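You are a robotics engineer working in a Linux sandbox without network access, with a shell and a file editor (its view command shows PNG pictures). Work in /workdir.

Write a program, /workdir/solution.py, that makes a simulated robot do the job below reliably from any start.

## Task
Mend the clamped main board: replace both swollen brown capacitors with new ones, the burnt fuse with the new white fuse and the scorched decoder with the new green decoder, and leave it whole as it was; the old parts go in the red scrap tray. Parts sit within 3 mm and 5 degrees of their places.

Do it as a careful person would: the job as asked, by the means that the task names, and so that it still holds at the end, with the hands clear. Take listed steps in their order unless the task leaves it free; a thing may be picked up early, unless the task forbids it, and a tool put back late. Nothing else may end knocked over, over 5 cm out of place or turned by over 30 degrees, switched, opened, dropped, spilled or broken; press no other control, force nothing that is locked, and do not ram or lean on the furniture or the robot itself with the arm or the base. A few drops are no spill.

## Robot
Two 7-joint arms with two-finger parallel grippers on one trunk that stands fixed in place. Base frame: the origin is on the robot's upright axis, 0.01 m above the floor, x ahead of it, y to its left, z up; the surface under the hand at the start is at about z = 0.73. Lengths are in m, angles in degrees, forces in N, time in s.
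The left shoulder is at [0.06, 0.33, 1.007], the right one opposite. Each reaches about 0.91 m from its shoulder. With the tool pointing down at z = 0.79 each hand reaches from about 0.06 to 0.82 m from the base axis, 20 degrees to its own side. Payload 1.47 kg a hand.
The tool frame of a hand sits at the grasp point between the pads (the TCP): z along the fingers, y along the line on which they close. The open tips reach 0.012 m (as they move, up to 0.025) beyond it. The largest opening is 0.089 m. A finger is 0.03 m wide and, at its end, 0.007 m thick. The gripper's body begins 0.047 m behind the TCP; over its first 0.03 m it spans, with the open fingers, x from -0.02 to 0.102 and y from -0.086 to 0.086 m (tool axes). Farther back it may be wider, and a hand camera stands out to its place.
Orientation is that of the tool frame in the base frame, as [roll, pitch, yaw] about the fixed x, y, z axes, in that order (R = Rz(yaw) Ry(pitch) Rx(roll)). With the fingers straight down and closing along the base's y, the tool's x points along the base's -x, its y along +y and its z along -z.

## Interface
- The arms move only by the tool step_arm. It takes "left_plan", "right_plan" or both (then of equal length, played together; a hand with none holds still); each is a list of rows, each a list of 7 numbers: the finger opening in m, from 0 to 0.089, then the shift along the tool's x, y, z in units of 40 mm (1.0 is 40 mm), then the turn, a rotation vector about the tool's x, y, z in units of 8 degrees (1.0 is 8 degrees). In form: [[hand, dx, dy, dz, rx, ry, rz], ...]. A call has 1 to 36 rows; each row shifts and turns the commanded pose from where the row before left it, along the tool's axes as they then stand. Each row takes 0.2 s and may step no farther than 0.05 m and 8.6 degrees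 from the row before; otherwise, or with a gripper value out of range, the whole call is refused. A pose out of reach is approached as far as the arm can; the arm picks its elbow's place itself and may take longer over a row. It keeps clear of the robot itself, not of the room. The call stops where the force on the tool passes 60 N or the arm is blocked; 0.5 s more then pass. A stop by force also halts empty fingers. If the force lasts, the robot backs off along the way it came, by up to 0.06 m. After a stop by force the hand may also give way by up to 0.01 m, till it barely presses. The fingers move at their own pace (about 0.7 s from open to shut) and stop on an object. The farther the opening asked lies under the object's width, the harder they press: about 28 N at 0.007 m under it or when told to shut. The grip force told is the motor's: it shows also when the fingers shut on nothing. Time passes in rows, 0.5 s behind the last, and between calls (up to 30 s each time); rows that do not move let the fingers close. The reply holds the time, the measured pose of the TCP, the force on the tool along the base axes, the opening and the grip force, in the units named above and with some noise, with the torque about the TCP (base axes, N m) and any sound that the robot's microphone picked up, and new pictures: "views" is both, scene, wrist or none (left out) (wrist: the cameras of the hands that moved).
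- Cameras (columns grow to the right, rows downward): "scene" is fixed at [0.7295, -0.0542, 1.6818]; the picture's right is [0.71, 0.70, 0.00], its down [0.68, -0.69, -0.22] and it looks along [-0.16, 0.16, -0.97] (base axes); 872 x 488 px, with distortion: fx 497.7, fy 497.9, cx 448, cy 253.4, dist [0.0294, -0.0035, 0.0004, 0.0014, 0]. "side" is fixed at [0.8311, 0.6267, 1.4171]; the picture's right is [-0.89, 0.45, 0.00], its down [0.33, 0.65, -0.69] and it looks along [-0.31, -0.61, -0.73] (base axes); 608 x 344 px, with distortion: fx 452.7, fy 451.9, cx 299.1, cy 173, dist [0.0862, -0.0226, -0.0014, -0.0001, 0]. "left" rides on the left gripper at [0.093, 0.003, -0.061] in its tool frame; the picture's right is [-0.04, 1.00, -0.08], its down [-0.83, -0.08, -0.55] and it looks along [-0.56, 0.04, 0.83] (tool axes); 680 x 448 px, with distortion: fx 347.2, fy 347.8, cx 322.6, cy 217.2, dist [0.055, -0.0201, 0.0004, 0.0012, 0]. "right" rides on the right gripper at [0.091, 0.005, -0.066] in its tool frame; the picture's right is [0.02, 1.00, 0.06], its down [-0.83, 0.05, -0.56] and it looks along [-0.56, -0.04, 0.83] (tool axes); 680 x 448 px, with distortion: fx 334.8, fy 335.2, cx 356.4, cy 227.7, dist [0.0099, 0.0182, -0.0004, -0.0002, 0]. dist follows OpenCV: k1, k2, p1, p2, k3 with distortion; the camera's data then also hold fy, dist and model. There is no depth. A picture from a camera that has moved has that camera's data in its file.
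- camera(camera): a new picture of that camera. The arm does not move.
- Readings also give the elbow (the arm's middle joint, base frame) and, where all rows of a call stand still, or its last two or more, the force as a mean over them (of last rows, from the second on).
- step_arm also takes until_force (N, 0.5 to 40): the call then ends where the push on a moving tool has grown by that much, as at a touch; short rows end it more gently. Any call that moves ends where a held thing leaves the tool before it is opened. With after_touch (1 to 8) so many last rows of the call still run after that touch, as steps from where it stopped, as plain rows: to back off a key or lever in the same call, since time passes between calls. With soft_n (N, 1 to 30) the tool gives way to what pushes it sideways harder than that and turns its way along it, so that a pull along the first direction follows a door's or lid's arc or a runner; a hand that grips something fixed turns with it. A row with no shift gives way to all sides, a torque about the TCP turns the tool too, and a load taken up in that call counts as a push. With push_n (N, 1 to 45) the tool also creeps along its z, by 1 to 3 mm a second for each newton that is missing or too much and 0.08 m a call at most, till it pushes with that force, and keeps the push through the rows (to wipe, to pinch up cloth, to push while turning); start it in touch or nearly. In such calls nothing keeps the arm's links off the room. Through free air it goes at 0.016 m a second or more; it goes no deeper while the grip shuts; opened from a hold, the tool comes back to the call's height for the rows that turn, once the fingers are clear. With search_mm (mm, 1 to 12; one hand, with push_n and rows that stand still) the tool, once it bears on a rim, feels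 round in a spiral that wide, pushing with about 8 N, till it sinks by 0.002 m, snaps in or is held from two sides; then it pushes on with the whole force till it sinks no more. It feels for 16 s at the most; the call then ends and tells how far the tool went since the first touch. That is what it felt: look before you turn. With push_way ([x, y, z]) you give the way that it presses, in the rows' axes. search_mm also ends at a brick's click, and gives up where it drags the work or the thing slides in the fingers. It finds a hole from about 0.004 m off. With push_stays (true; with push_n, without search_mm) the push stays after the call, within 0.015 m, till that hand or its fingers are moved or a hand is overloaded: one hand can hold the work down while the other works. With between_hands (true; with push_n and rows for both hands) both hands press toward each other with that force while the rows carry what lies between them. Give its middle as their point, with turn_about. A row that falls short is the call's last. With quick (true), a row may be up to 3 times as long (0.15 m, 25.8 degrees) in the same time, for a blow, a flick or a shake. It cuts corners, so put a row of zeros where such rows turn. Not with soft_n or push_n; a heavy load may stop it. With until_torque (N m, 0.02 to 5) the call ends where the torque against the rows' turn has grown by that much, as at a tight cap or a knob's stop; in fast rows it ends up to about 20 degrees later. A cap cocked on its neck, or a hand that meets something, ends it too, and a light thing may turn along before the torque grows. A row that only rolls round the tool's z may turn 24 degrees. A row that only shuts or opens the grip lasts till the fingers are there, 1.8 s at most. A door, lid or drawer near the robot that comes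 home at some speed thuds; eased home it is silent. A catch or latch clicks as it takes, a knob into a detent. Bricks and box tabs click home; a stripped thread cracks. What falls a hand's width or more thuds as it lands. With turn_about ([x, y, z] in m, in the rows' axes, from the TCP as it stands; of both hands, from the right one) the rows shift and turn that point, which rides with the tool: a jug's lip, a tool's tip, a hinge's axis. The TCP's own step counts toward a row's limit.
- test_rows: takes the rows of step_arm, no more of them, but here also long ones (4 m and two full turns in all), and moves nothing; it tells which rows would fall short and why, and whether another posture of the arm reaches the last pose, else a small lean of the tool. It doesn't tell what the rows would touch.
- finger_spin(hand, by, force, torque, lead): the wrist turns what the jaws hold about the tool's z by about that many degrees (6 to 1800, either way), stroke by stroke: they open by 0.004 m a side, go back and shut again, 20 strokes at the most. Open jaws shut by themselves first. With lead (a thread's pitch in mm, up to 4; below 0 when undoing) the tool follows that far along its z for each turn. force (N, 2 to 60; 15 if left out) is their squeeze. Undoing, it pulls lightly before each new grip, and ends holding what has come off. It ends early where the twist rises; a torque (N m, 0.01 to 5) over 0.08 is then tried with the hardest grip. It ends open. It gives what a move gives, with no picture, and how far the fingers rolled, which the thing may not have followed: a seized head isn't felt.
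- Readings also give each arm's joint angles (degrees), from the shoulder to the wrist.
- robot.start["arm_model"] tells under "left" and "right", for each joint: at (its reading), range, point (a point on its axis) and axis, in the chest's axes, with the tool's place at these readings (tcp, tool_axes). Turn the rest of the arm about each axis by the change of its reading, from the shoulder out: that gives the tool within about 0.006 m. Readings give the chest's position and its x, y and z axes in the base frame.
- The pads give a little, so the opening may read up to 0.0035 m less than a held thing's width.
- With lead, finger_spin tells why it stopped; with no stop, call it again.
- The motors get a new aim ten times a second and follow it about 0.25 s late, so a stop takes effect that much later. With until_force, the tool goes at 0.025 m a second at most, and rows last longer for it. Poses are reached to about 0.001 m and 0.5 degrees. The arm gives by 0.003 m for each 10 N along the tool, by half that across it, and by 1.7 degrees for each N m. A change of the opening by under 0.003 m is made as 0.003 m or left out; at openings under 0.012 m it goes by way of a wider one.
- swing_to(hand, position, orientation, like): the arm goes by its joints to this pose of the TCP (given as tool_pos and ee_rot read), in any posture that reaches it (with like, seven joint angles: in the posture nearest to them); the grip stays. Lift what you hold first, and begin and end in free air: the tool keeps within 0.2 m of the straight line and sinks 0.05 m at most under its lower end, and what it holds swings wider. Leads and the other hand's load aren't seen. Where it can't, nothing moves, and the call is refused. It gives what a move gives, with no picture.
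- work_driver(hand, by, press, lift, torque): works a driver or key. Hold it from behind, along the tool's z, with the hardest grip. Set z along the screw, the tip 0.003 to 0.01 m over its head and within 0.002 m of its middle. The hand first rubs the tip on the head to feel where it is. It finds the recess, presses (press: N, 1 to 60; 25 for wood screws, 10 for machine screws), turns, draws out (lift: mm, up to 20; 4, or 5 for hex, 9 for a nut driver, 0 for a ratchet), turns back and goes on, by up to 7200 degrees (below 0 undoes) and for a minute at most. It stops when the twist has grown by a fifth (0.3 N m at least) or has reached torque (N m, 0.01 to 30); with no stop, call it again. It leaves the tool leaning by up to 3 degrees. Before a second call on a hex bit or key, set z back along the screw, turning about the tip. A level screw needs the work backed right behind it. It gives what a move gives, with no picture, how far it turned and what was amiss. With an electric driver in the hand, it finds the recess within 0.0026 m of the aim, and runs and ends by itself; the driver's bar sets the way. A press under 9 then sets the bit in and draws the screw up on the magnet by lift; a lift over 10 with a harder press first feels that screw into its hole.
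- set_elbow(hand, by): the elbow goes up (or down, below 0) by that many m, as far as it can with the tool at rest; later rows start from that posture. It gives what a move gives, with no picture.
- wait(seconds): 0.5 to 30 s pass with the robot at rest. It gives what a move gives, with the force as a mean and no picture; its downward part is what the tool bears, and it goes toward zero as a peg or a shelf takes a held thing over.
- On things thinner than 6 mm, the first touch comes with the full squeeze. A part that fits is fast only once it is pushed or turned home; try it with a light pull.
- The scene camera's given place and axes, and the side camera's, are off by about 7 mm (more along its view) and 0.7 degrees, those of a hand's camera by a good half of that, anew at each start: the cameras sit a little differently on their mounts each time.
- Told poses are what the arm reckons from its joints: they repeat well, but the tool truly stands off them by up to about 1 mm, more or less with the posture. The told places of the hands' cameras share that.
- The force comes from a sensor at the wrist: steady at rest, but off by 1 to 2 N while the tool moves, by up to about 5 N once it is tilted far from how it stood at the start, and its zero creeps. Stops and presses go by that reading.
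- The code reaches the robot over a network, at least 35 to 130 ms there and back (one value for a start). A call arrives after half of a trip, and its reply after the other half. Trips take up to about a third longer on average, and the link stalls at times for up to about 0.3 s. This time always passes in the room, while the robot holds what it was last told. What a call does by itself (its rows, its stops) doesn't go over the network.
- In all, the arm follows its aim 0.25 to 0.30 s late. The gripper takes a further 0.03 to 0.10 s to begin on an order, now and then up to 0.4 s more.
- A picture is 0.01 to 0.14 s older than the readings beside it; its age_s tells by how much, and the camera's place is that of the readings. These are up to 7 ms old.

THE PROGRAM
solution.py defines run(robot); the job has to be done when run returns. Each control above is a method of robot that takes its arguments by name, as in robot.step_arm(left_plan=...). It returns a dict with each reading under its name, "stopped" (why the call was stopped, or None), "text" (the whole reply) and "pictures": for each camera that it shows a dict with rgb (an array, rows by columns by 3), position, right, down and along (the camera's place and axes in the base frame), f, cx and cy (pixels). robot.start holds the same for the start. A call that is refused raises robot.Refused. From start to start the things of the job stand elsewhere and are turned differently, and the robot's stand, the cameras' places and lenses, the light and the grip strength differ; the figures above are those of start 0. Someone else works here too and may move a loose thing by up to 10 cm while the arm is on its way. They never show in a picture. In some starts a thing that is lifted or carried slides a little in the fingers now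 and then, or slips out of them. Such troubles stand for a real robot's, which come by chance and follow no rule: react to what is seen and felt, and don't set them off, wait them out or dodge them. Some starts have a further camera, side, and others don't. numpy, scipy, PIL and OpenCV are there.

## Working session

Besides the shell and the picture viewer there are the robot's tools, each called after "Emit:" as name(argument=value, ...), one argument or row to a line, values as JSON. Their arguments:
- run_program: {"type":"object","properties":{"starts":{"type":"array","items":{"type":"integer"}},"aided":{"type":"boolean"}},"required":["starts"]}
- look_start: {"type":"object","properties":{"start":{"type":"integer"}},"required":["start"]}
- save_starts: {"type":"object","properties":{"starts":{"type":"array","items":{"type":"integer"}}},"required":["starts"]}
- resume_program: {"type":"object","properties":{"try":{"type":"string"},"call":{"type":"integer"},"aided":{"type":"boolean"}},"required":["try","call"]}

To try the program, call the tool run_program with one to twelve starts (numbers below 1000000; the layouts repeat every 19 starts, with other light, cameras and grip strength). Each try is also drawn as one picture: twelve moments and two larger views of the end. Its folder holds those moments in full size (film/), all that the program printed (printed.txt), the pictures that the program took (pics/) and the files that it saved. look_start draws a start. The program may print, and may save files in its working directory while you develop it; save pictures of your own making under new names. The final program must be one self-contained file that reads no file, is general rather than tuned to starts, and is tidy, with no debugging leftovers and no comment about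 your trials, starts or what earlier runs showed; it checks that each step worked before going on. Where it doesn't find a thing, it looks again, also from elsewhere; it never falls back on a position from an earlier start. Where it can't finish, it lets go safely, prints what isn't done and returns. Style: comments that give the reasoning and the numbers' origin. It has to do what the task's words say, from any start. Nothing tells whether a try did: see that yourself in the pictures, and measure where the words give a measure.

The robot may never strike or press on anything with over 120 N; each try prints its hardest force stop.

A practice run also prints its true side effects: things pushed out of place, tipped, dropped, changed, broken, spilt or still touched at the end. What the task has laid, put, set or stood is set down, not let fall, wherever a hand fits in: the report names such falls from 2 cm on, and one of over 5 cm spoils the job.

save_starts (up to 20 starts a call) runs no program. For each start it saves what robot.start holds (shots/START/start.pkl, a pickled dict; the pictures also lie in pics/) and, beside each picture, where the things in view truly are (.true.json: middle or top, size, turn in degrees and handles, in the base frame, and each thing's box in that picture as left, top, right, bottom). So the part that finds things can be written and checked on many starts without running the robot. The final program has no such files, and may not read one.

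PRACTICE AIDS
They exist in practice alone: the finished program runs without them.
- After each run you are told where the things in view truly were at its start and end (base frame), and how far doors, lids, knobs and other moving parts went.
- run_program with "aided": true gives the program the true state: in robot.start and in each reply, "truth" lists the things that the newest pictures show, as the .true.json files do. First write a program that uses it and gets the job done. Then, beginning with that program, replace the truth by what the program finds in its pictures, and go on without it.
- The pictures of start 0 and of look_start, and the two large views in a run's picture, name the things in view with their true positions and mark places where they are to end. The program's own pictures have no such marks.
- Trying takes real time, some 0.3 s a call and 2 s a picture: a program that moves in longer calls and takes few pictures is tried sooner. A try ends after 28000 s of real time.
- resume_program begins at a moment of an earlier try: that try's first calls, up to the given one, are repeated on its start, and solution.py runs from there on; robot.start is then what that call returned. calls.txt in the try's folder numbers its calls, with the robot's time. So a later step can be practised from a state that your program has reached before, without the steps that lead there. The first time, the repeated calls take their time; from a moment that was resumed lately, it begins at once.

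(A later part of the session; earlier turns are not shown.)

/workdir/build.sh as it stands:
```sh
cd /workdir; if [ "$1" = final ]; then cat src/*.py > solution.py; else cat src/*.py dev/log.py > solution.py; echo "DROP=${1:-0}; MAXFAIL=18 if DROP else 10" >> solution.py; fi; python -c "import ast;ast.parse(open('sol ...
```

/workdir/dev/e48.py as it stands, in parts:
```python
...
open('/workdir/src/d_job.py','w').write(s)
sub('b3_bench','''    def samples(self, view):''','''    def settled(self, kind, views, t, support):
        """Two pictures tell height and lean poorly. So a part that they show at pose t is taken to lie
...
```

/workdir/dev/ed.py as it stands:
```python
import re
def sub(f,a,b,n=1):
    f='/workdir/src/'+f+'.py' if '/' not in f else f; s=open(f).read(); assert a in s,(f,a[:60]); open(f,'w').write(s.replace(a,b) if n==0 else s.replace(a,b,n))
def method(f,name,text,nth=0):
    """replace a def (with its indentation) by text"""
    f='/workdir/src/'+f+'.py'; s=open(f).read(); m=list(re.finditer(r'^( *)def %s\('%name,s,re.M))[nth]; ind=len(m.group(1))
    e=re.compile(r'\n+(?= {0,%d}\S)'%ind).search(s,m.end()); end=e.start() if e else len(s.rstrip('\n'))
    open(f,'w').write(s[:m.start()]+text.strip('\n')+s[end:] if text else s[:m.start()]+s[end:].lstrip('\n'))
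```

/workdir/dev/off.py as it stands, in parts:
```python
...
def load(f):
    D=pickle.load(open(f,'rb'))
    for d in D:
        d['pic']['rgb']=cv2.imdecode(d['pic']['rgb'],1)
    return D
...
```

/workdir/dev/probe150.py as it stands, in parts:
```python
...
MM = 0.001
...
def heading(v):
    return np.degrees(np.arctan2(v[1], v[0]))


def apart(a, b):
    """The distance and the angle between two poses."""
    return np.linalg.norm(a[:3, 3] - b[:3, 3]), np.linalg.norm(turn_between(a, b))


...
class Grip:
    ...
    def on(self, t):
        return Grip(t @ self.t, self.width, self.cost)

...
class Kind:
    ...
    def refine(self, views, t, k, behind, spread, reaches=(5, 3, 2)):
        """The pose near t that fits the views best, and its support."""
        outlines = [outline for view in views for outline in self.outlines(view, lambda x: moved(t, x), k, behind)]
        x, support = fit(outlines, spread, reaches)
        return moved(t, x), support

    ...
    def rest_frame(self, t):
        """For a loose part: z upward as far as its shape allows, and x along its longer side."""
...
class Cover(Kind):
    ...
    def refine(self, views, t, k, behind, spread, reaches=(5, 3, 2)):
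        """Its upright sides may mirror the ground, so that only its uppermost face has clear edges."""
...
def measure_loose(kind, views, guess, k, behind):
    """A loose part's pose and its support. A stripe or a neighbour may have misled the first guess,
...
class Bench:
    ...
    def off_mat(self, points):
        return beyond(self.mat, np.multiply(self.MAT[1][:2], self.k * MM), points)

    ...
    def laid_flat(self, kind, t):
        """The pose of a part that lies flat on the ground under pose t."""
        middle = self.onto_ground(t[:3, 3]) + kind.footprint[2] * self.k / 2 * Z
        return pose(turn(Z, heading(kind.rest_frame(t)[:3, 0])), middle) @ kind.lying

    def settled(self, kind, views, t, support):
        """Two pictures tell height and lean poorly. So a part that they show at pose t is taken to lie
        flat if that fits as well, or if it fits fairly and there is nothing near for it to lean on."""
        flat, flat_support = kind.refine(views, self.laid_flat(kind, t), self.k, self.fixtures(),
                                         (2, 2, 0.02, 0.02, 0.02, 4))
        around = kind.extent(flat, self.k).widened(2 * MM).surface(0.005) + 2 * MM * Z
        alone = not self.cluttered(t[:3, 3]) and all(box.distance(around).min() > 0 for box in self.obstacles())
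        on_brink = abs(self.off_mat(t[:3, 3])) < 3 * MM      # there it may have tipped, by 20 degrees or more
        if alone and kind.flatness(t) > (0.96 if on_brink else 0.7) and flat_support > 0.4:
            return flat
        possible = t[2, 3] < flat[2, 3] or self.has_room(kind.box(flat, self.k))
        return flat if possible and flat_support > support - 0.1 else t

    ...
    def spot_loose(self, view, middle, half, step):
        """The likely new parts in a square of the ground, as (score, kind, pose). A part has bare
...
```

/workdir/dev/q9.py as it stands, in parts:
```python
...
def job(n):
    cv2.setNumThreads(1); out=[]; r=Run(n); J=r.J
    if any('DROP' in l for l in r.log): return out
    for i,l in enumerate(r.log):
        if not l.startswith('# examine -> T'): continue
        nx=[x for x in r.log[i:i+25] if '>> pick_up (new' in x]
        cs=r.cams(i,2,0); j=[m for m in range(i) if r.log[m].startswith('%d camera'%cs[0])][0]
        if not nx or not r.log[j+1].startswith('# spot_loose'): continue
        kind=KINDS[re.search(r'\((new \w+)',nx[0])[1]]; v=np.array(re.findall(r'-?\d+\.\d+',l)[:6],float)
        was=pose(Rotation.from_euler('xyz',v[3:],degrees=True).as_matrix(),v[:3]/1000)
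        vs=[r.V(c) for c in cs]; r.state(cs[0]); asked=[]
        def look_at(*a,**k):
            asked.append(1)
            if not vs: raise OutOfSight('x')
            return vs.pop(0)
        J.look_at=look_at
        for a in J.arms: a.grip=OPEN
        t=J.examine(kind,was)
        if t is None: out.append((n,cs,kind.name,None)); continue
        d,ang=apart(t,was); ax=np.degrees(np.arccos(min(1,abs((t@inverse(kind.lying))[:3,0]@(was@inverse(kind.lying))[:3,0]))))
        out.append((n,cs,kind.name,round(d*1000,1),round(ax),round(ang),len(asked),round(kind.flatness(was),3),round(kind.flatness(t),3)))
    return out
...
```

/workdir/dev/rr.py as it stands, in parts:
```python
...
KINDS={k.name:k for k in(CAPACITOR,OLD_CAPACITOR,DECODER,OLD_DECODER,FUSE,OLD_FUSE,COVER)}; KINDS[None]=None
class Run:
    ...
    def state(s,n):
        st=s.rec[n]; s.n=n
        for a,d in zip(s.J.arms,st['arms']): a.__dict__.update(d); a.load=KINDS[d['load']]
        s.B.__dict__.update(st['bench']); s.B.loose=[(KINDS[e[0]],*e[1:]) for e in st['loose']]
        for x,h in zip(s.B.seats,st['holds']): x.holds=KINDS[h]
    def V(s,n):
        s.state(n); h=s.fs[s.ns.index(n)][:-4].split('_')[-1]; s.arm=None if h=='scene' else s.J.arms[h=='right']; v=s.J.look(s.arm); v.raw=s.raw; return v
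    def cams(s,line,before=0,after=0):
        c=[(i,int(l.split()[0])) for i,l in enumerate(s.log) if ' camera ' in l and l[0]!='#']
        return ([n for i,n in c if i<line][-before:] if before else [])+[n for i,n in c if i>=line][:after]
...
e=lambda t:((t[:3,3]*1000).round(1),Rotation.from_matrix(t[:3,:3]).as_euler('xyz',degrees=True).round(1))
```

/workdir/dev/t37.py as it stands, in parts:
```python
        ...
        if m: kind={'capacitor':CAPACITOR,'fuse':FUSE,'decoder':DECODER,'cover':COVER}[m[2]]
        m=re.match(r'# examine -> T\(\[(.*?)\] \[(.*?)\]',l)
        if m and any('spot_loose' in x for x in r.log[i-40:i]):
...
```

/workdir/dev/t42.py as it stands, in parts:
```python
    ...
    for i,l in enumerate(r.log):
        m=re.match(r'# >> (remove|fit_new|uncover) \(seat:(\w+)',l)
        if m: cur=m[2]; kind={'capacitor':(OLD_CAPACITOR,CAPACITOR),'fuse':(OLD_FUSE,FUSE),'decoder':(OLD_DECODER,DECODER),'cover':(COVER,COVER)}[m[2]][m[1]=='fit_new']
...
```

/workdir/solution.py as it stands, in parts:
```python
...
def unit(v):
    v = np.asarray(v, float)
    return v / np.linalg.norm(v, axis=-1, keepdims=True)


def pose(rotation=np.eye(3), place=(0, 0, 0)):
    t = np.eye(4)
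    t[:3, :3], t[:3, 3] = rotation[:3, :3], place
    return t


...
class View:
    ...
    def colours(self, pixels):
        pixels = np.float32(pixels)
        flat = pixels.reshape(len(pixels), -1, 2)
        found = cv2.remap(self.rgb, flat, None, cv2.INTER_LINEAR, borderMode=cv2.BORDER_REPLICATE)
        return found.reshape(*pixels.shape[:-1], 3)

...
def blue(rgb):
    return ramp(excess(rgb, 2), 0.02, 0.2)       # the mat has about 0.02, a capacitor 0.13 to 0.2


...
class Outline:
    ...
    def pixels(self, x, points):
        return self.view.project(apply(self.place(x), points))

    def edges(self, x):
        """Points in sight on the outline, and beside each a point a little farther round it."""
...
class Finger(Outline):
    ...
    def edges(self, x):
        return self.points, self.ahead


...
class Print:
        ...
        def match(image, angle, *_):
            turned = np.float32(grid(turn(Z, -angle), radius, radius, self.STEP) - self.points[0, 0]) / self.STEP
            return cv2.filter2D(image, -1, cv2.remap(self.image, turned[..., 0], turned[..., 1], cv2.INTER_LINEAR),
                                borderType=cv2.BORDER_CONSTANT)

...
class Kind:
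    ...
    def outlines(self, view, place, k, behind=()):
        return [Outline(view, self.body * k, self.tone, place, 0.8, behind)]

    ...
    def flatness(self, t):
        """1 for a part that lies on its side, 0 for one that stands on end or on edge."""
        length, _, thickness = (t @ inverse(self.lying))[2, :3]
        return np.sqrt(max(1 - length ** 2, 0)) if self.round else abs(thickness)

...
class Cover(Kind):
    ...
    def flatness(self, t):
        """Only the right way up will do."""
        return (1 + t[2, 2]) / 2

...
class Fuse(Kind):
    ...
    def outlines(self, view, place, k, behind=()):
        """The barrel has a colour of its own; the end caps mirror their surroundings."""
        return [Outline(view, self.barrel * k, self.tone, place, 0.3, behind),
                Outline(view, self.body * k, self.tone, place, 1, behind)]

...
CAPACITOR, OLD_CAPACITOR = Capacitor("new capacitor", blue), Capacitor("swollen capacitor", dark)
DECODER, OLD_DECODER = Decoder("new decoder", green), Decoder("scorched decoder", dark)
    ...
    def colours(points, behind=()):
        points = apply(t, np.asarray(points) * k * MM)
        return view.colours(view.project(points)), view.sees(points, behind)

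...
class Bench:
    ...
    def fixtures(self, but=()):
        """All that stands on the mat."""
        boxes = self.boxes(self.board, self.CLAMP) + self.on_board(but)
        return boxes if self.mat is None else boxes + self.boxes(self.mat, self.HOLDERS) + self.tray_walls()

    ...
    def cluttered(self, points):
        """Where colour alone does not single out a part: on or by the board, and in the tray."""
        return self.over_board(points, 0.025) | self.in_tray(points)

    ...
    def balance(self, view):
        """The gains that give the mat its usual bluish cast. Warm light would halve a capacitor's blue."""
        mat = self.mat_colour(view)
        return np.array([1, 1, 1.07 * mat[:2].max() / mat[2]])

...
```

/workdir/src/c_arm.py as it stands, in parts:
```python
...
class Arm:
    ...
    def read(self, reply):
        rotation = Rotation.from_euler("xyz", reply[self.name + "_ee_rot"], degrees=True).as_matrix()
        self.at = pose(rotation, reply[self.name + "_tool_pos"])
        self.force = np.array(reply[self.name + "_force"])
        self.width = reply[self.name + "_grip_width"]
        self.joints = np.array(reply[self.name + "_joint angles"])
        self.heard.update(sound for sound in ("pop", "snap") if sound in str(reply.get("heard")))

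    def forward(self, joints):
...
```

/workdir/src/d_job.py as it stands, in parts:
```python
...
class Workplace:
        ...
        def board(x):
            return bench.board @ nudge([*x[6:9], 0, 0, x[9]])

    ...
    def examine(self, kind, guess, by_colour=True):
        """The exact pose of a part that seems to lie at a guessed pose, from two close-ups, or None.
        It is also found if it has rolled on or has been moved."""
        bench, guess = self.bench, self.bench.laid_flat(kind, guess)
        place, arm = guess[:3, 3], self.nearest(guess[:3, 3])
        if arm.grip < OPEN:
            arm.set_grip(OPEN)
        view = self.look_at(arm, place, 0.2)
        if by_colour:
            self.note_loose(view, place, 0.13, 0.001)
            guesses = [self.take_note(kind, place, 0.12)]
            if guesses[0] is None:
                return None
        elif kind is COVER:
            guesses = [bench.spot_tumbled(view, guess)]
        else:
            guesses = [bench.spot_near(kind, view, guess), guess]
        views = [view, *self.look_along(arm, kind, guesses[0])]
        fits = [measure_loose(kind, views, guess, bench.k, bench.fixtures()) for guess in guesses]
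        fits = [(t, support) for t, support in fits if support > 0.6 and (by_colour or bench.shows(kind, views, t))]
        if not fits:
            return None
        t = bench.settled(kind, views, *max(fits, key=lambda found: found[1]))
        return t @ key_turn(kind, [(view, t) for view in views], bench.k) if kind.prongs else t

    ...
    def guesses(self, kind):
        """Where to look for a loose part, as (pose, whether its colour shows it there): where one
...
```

```bash
cd /workdir && cmp solution.py dev/final_037.py && echo "final in place"; cd dev && cat > t50.py <<'E'
from rr import *
import re,warnings; warnings.simplefilter('ignore')
T=lambda p,a: pose(Rotation.from_euler('xyz',a,degrees=True).as_matrix(),np.array(p)/1000)
def spill(kind,v,t,B):
    o=kind.outlines(v,lambda x:t,B.k,B.fixtures())[0]; p,a=o.edges(None)
    if not len(p): return 0
    px=o.pixels(None,p); out=unit(o.pixels(None,a)-px)[:,::-1]*[1,-1]
    return np.mean(kind.tone(v.colours(px+3*out)*(B.balance(v) if kind is CAPACITOR else 1))>.45)
cases=[]
for f in sorted(glob.glob('/workdir/runs/0[2-9]*/rec.pkl')):
    name=f.split('/')[-2]
    if int(name[:3])<24: continue
    try: r=Run(name)
    except Exception as ex: continue
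    if r.R.rstrip('/').split('/')[-1]!=name: continue
    step=''
    for i,l in enumerate(r.log):
        if re.match(r'# >> (remove|fit_new|uncover)',l): step=l
        m=re.match(r'# examine -> T\(\[(.*?)\] \[(.*?)\]',l)
        if m and 'fit_new' in step and ('capacitor' in step or 'decoder' in step):
            kind=CAPACITOR if 'capacitor' in step else DECODER
            t=T(np.array(m.group(1).split(),float),np.array(m.group(2).split(),float))
            js=[j for j in range(i) if r.log[j].startswith('# spot_loose')]
            ns=r.cams(i,2)
            try: vs=[r.V(n) for n in ns]
            except Exception as ex: print(name,ex); continue
            cases.append((name,i,ns,kind.name,t,kind.flatness(t),[spill(kind,v,t,r.B) for v in vs],bool(r.B.cluttered(t[:3,3]))))
pickle.dump(cases,open('cases50.pkl','wb')); print(len(cases))
for c in cases:
    if c[5]<.9 or max(c[6])>.06: print(c[0],c[2],c[3],e(c[4])[0],'flat %.2f'%c[5],np.round(c[6],2),c[7])
E
timeout 550 python t50.py
```

```text
final in place
242
029_start114 [867, 869] new decoder [537.  144.  749.5] flat 0.00 [0. 0.] False
039_start151 [286, 288] new capacitor [629.4 282.3 759.4] flat 0.68 [0.   0.11] False
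```

```bash
cd /workdir/dev && cat > e49.py <<'E'
from ed import *
sub('b3_bench','''    def settled(self, kind, views, t, support):
        """Two pictures tell height and lean poorly. So a part that they show at pose t is taken to lie
        flat if that fits as well, or if it fits fairly and there is nothing near for it to lean on."""
        flat, flat_support = kind.refine(views, self.laid_flat(kind, t), self.k, self.fixtures(),
                                         (2, 2, 0.02, 0.02, 0.02, 4))
''','''    def settled(self, kind, views, guess, t, support):
        """Two pictures tell height and lean poorly. So a part that they show at pose t is taken to lie
        flat, there or as first guessed, if that fits about as well, or if it fits fairly and there is
        nothing near for it to lean on."""
        fits = [kind.refine(views, self.laid_flat(kind, start), self.k, self.fixtures(), (2, 2, 0.02, 0.02, 0.02, 4))
                for start in ((t,) if kind.flatness(t) > 0.9 else (t, guess))]
        flat, flat_support = max(fits, key=lambda found: found[1])
''')
sub('b3_bench','''        return flat if possible and flat_support > support - 0.1 else t''','''        return flat if possible and flat_support > support - (0.25 if alone and kind.round else 0.1) else t''')
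sub('d_job','t = bench.settled(kind, views, *max(','t = bench.settled(kind, views, guesses[0], *max(')
sub('c_arm','''        self.heard.update(sound for sound in ("pop", "snap") if sound in str(reply.get("heard")))
''','''        sounds = {sound for sound in ("pop", "snap") if sound in str(reply.get("heard"))}
        if "pop" in sounds:     # what has popped loose is no longer home
            self.heard.discard("snap")
        self.heard.update(sounds)
''')
E
python e49.py && cd .. && sh build.sh final && cd dev && cat off.py | head -8 && cat > t51.py <<'E'
from rr import *
import re,warnings; warnings.simplefilter('ignore')
T=lambda p,a: pose(Rotation.from_euler('xyz',a,degrees=True).as_matrix(),np.array(p)/1000)
cases=pickle.load(open('cases50.pkl','rb')); cases=[c for c in cases if c[5]<.9]+cases[::6]; bad=0
for name,i,ns,kn,t0,fl,_,_ in cases:
    r=Run(name); kind=KINDS[kn]; vs=[r.V(n) for n in ns]; B=r.B
    found=[t for s,k,t in B.spot_loose(vs[0],t0[:3,3],.13,.001) if k is kind and apart(t,t0)[0]<.03]
    g=found[0] if found else B.laid_flat(kind,t0)
    m=measure_loose(kind,vs,g,B.k,B.fixtures()); t=B.settled(kind,vs,g,*m)
    if fl<.9 or apart(t,t0)[0]>1.5*MM:
        print(name,kn,e(t0)[0],'->',e(t)[0],'flat %.2f -> %.2f'%(fl,kind.flatness(t)),'heading %.0f'%heading(kind.rest_frame(t)[:3,0]),'support %.2f, flat from guess %.2f'%(m[1],kind.refine(vs,B.laid_flat(kind,g),B.k,B.fixtures(),(2,2,.02,.02,.02,4))[1]))
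print(len(cases),'replayed')
E
timeout 550 python t51.py
```

```text
import pickle,glob,sys,time
for f in sorted(glob.glob('/workdir/src/*.py')): exec(compile(open(f).read(),f,'exec'))
np.set_printoptions(precision=2,suppress=True,linewidth=190)
def load(f):
    D=pickle.load(open(f,'rb'))
    for d in D:
        d['pic']['rgb']=cv2.imdecode(d['pic']['rgb'],1)
    return D
029_start114 new decoder [537.  144.  749.5] -> [537.  144.  749.6] flat 0.00 -> 0.00 heading -178 support 0.93, flat from guess 0.08
039_start151 new capacitor [629.4 282.3 759.4] -> [631.1 282.1 755.3] flat 0.68 -> 1.00 heading 166 support 0.94, flat from guess 0.95
026_start100 new capacitor [701.4  84.2 755.7] -> [701.   84.4 760.3] flat 1.00 -> 1.00 heading 75 support 0.92, flat from guess 0.94
027_start106 new capacitor [461.4  51.1 746.4] -> [461.8  50.1 750.9] flat 1.00 -> 1.00 heading 118 support 0.97, flat from guess 0.88
030_start118 new capacitor [441.8  51.1 748.4] -> [442.7  50.6 752.4] flat 1.00 -> 1.00 heading 132 support 0.87, flat from guess 0.44
43 replayed
```

```bash
cd /workdir/dev && cat > t52.py <<'E'
from rr import *
import warnings; warnings.simplefilter('ignore')
cases=pickle.load(open('cases50.pkl','rb')); ds=[]; last=None
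for name,i,ns,kn,t0,fl,_,_ in cases:
    if name!=last: r=Run(name); last=name
    r.state(ns[-1]); B=r.B; kind=KINDS[kn]; d=(B.laid_flat(kind,t0)[2,3]-t0[2,3])*1000; ds.append(d)
    if abs(d)>2.5 or name in('026_start100','027_start106','030_start118'): print(name,kn[4:7],e(t0)[0],'dz %.1f'%d,'k %.3f'%B.k,'board z %.1f'%(B.board[2,3]*1000),'off mat %.0f'%(B.off_mat(t0[:3,3])*1000))
print(np.percentile(ds,[1,10,50,90,99]))
E
timeout 500 python t52.py
```

```text
026_start100 cap [701.4  84.2 755.7] dz 4.6 k 1.258 board z 774.1 off mat -11
026_start100 cap [441.6  48.3 752.6] dz -0.0 k 1.258 board z 774.1 off mat 67
026_start100 cap [760.1 145.4 752.6] dz -0.0 k 1.258 board z 774.1 off mat 43
026_start100 cap [438.8  41.  752.6] dz -0.0 k 1.258 board z 774.1 off mat 69
026_start100 dec [545.  101.  753.7] dz 0.0 k 1.258 board z 774.1 off mat -32
026_start106 cap [461.4  51.7 746.3] dz 4.6 k 1.284 board z 772.9 off mat 83
026_start106 dec [537.2  34.2 748.2] dz -4.0 k 1.284 board z 772.9 off mat 8
027_start106 cap [734.1  71.1 758.8] dz 0.0 k 1.284 board z 772.9 off mat -14
027_start106 cap [712.3 204.6 758.8] dz 0.0 k 1.284 board z 772.9 off mat -32
027_start106 cap [461.4  51.1 746.4] dz 4.5 k 1.284 board z 772.9 off mat 83
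027_start106 cap [462.5  49.  746. ] dz 4.9 k 1.284 board z 772.9 off mat 82
027_start106 cap [462.9  55.6 750.9] dz 0.0 k 1.284 board z 772.9 off mat 82
027_start106 cap [729.3  64.3 758.8] dz 0.0 k 1.284 board z 772.9 off mat -19
027_start106 cap [474.8 -13.3 750.9] dz 0.0 k 1.284 board z 772.9 off mat 72
027_start106 cap [462.7  55.4 750.9] dz 0.0 k 1.284 board z 772.9 off mat 82
027_start106 dec [536.9  33.9 748.6] dz -4.4 k 1.284 board z 772.9 off mat 9
027_start106 dec [534.3  34.4 748.1] dz -3.9 k 1.284 board z 772.9 off mat 11
027_start106 dec [475.   50.5 744.2] dz -0.0 k 1.284 board z 772.9 off mat 70
027_start108 cap [731.1 -25.2 745.6] dz 2.9 k 1.284 board z 770.4 off mat 22
027_start108 cap [ 430.6 -101.9  745.5] dz 3.0 k 1.284 board z 770.4 off mat 74
027_start109 cap [710.6 105.4 744.1] dz 3.7 k 1.284 board z 769.7 off mat 21
027_start109 cap [710.5 105.4 744.5] dz 3.3 k 1.284 board z 769.7 off mat 21
027_start109 cap [712.7 104.7 744.2] dz 3.6 k 1.284 board z 769.7 off mat 23
028_start109 cap [729.  108.5 745.1] dz 2.7 k 1.284 board z 769.8 off mat 40
028_start109 dec [469.   33.9 743.8] dz -2.7 k 1.284 board z 769.8 off mat 14
028_start109 dec [465.5  31.9 743.9] dz -2.8 k 1.284 board z 769.8 off mat 18
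029_start114 cap [467.4  55.2 743.5] dz -3.6 k 1.256 board z 761.4 off mat 71
029_start114 dec [537.  144.  749.5] dz -8.4 k 1.256 board z 761.4 off mat -9
030_start118 cap [740.7 -38.9 752.4] dz -0.0 k 1.281 board z 774.3 off mat 22
030_start118 cap [444.7 -53.2 752.4] dz -0.0 k 1.281 board z 774.3 off mat 71
030_start118 cap [809.8 182.1 752.4] dz -0.0 k 1.281 board z 774.3 off mat 95
030_start118 cap [441.8  51.1 748.4] dz 4.0 k 1.281 board z 774.3 off mat 71
030_start118 cap [431.2 120.  752.4] dz -0.0 k 1.281 board z 774.3 off mat 81
030_start118 dec [517.1 -34.3 753.5] dz 0.0 k 1.281 board z 774.3 off mat -2
032_start128 cap [712.6 110.7 742.5] dz 5.7 k 1.288 board z 770.3 off mat 21
032_start128 dec [470.7  34.6 747. ] dz -5.5 k 1.288 board z 770.3 off mat 14
039_start151 cap [629.4 282.3 759.4] dz -4.1 k 1.253 board z 769.0 off mat -48
[-4.31 -0.05 -0.    0.05  4.63]
```

```bash
cd /workdir && sh build.sh final && python dev/lint.py | cut -c1-120 && awk 'length>120' solution.py | wc -l && cp solution.py dev/final_040.py && diff dev/final_037.py solution.py | grep -c '^[<>]'; grep -nE "open\(|pickle|truth|import " solution.py; grep -n "print(" solution.py
```

```text
unused local edges {'x'}
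unused local roll {'k', 't', 'view'}
unused local doubt {'k', 't', 'view'}
stored, never read []
no doc: unit(2) pose(3) shift(1) inverse(1) apply(1) blend(2) heading(1) ramp(1) green(1) blue(1) white(1) dark(1) scale
3 blanks at [] trailing 0
0
19
14:import itertools
15:from contextlib import suppress
16:from functools import lru_cache
18:import cv2
19:import numpy as np
20:from scipy import ndimage
21:from scipy.spatial.distance import cdist
22:from scipy.spatial.transform import Rotation
2269:                print("Trouble:", trouble)
2304:    print("Not done: " + "; ".join(undone) if undone else "The board is mended.")
```

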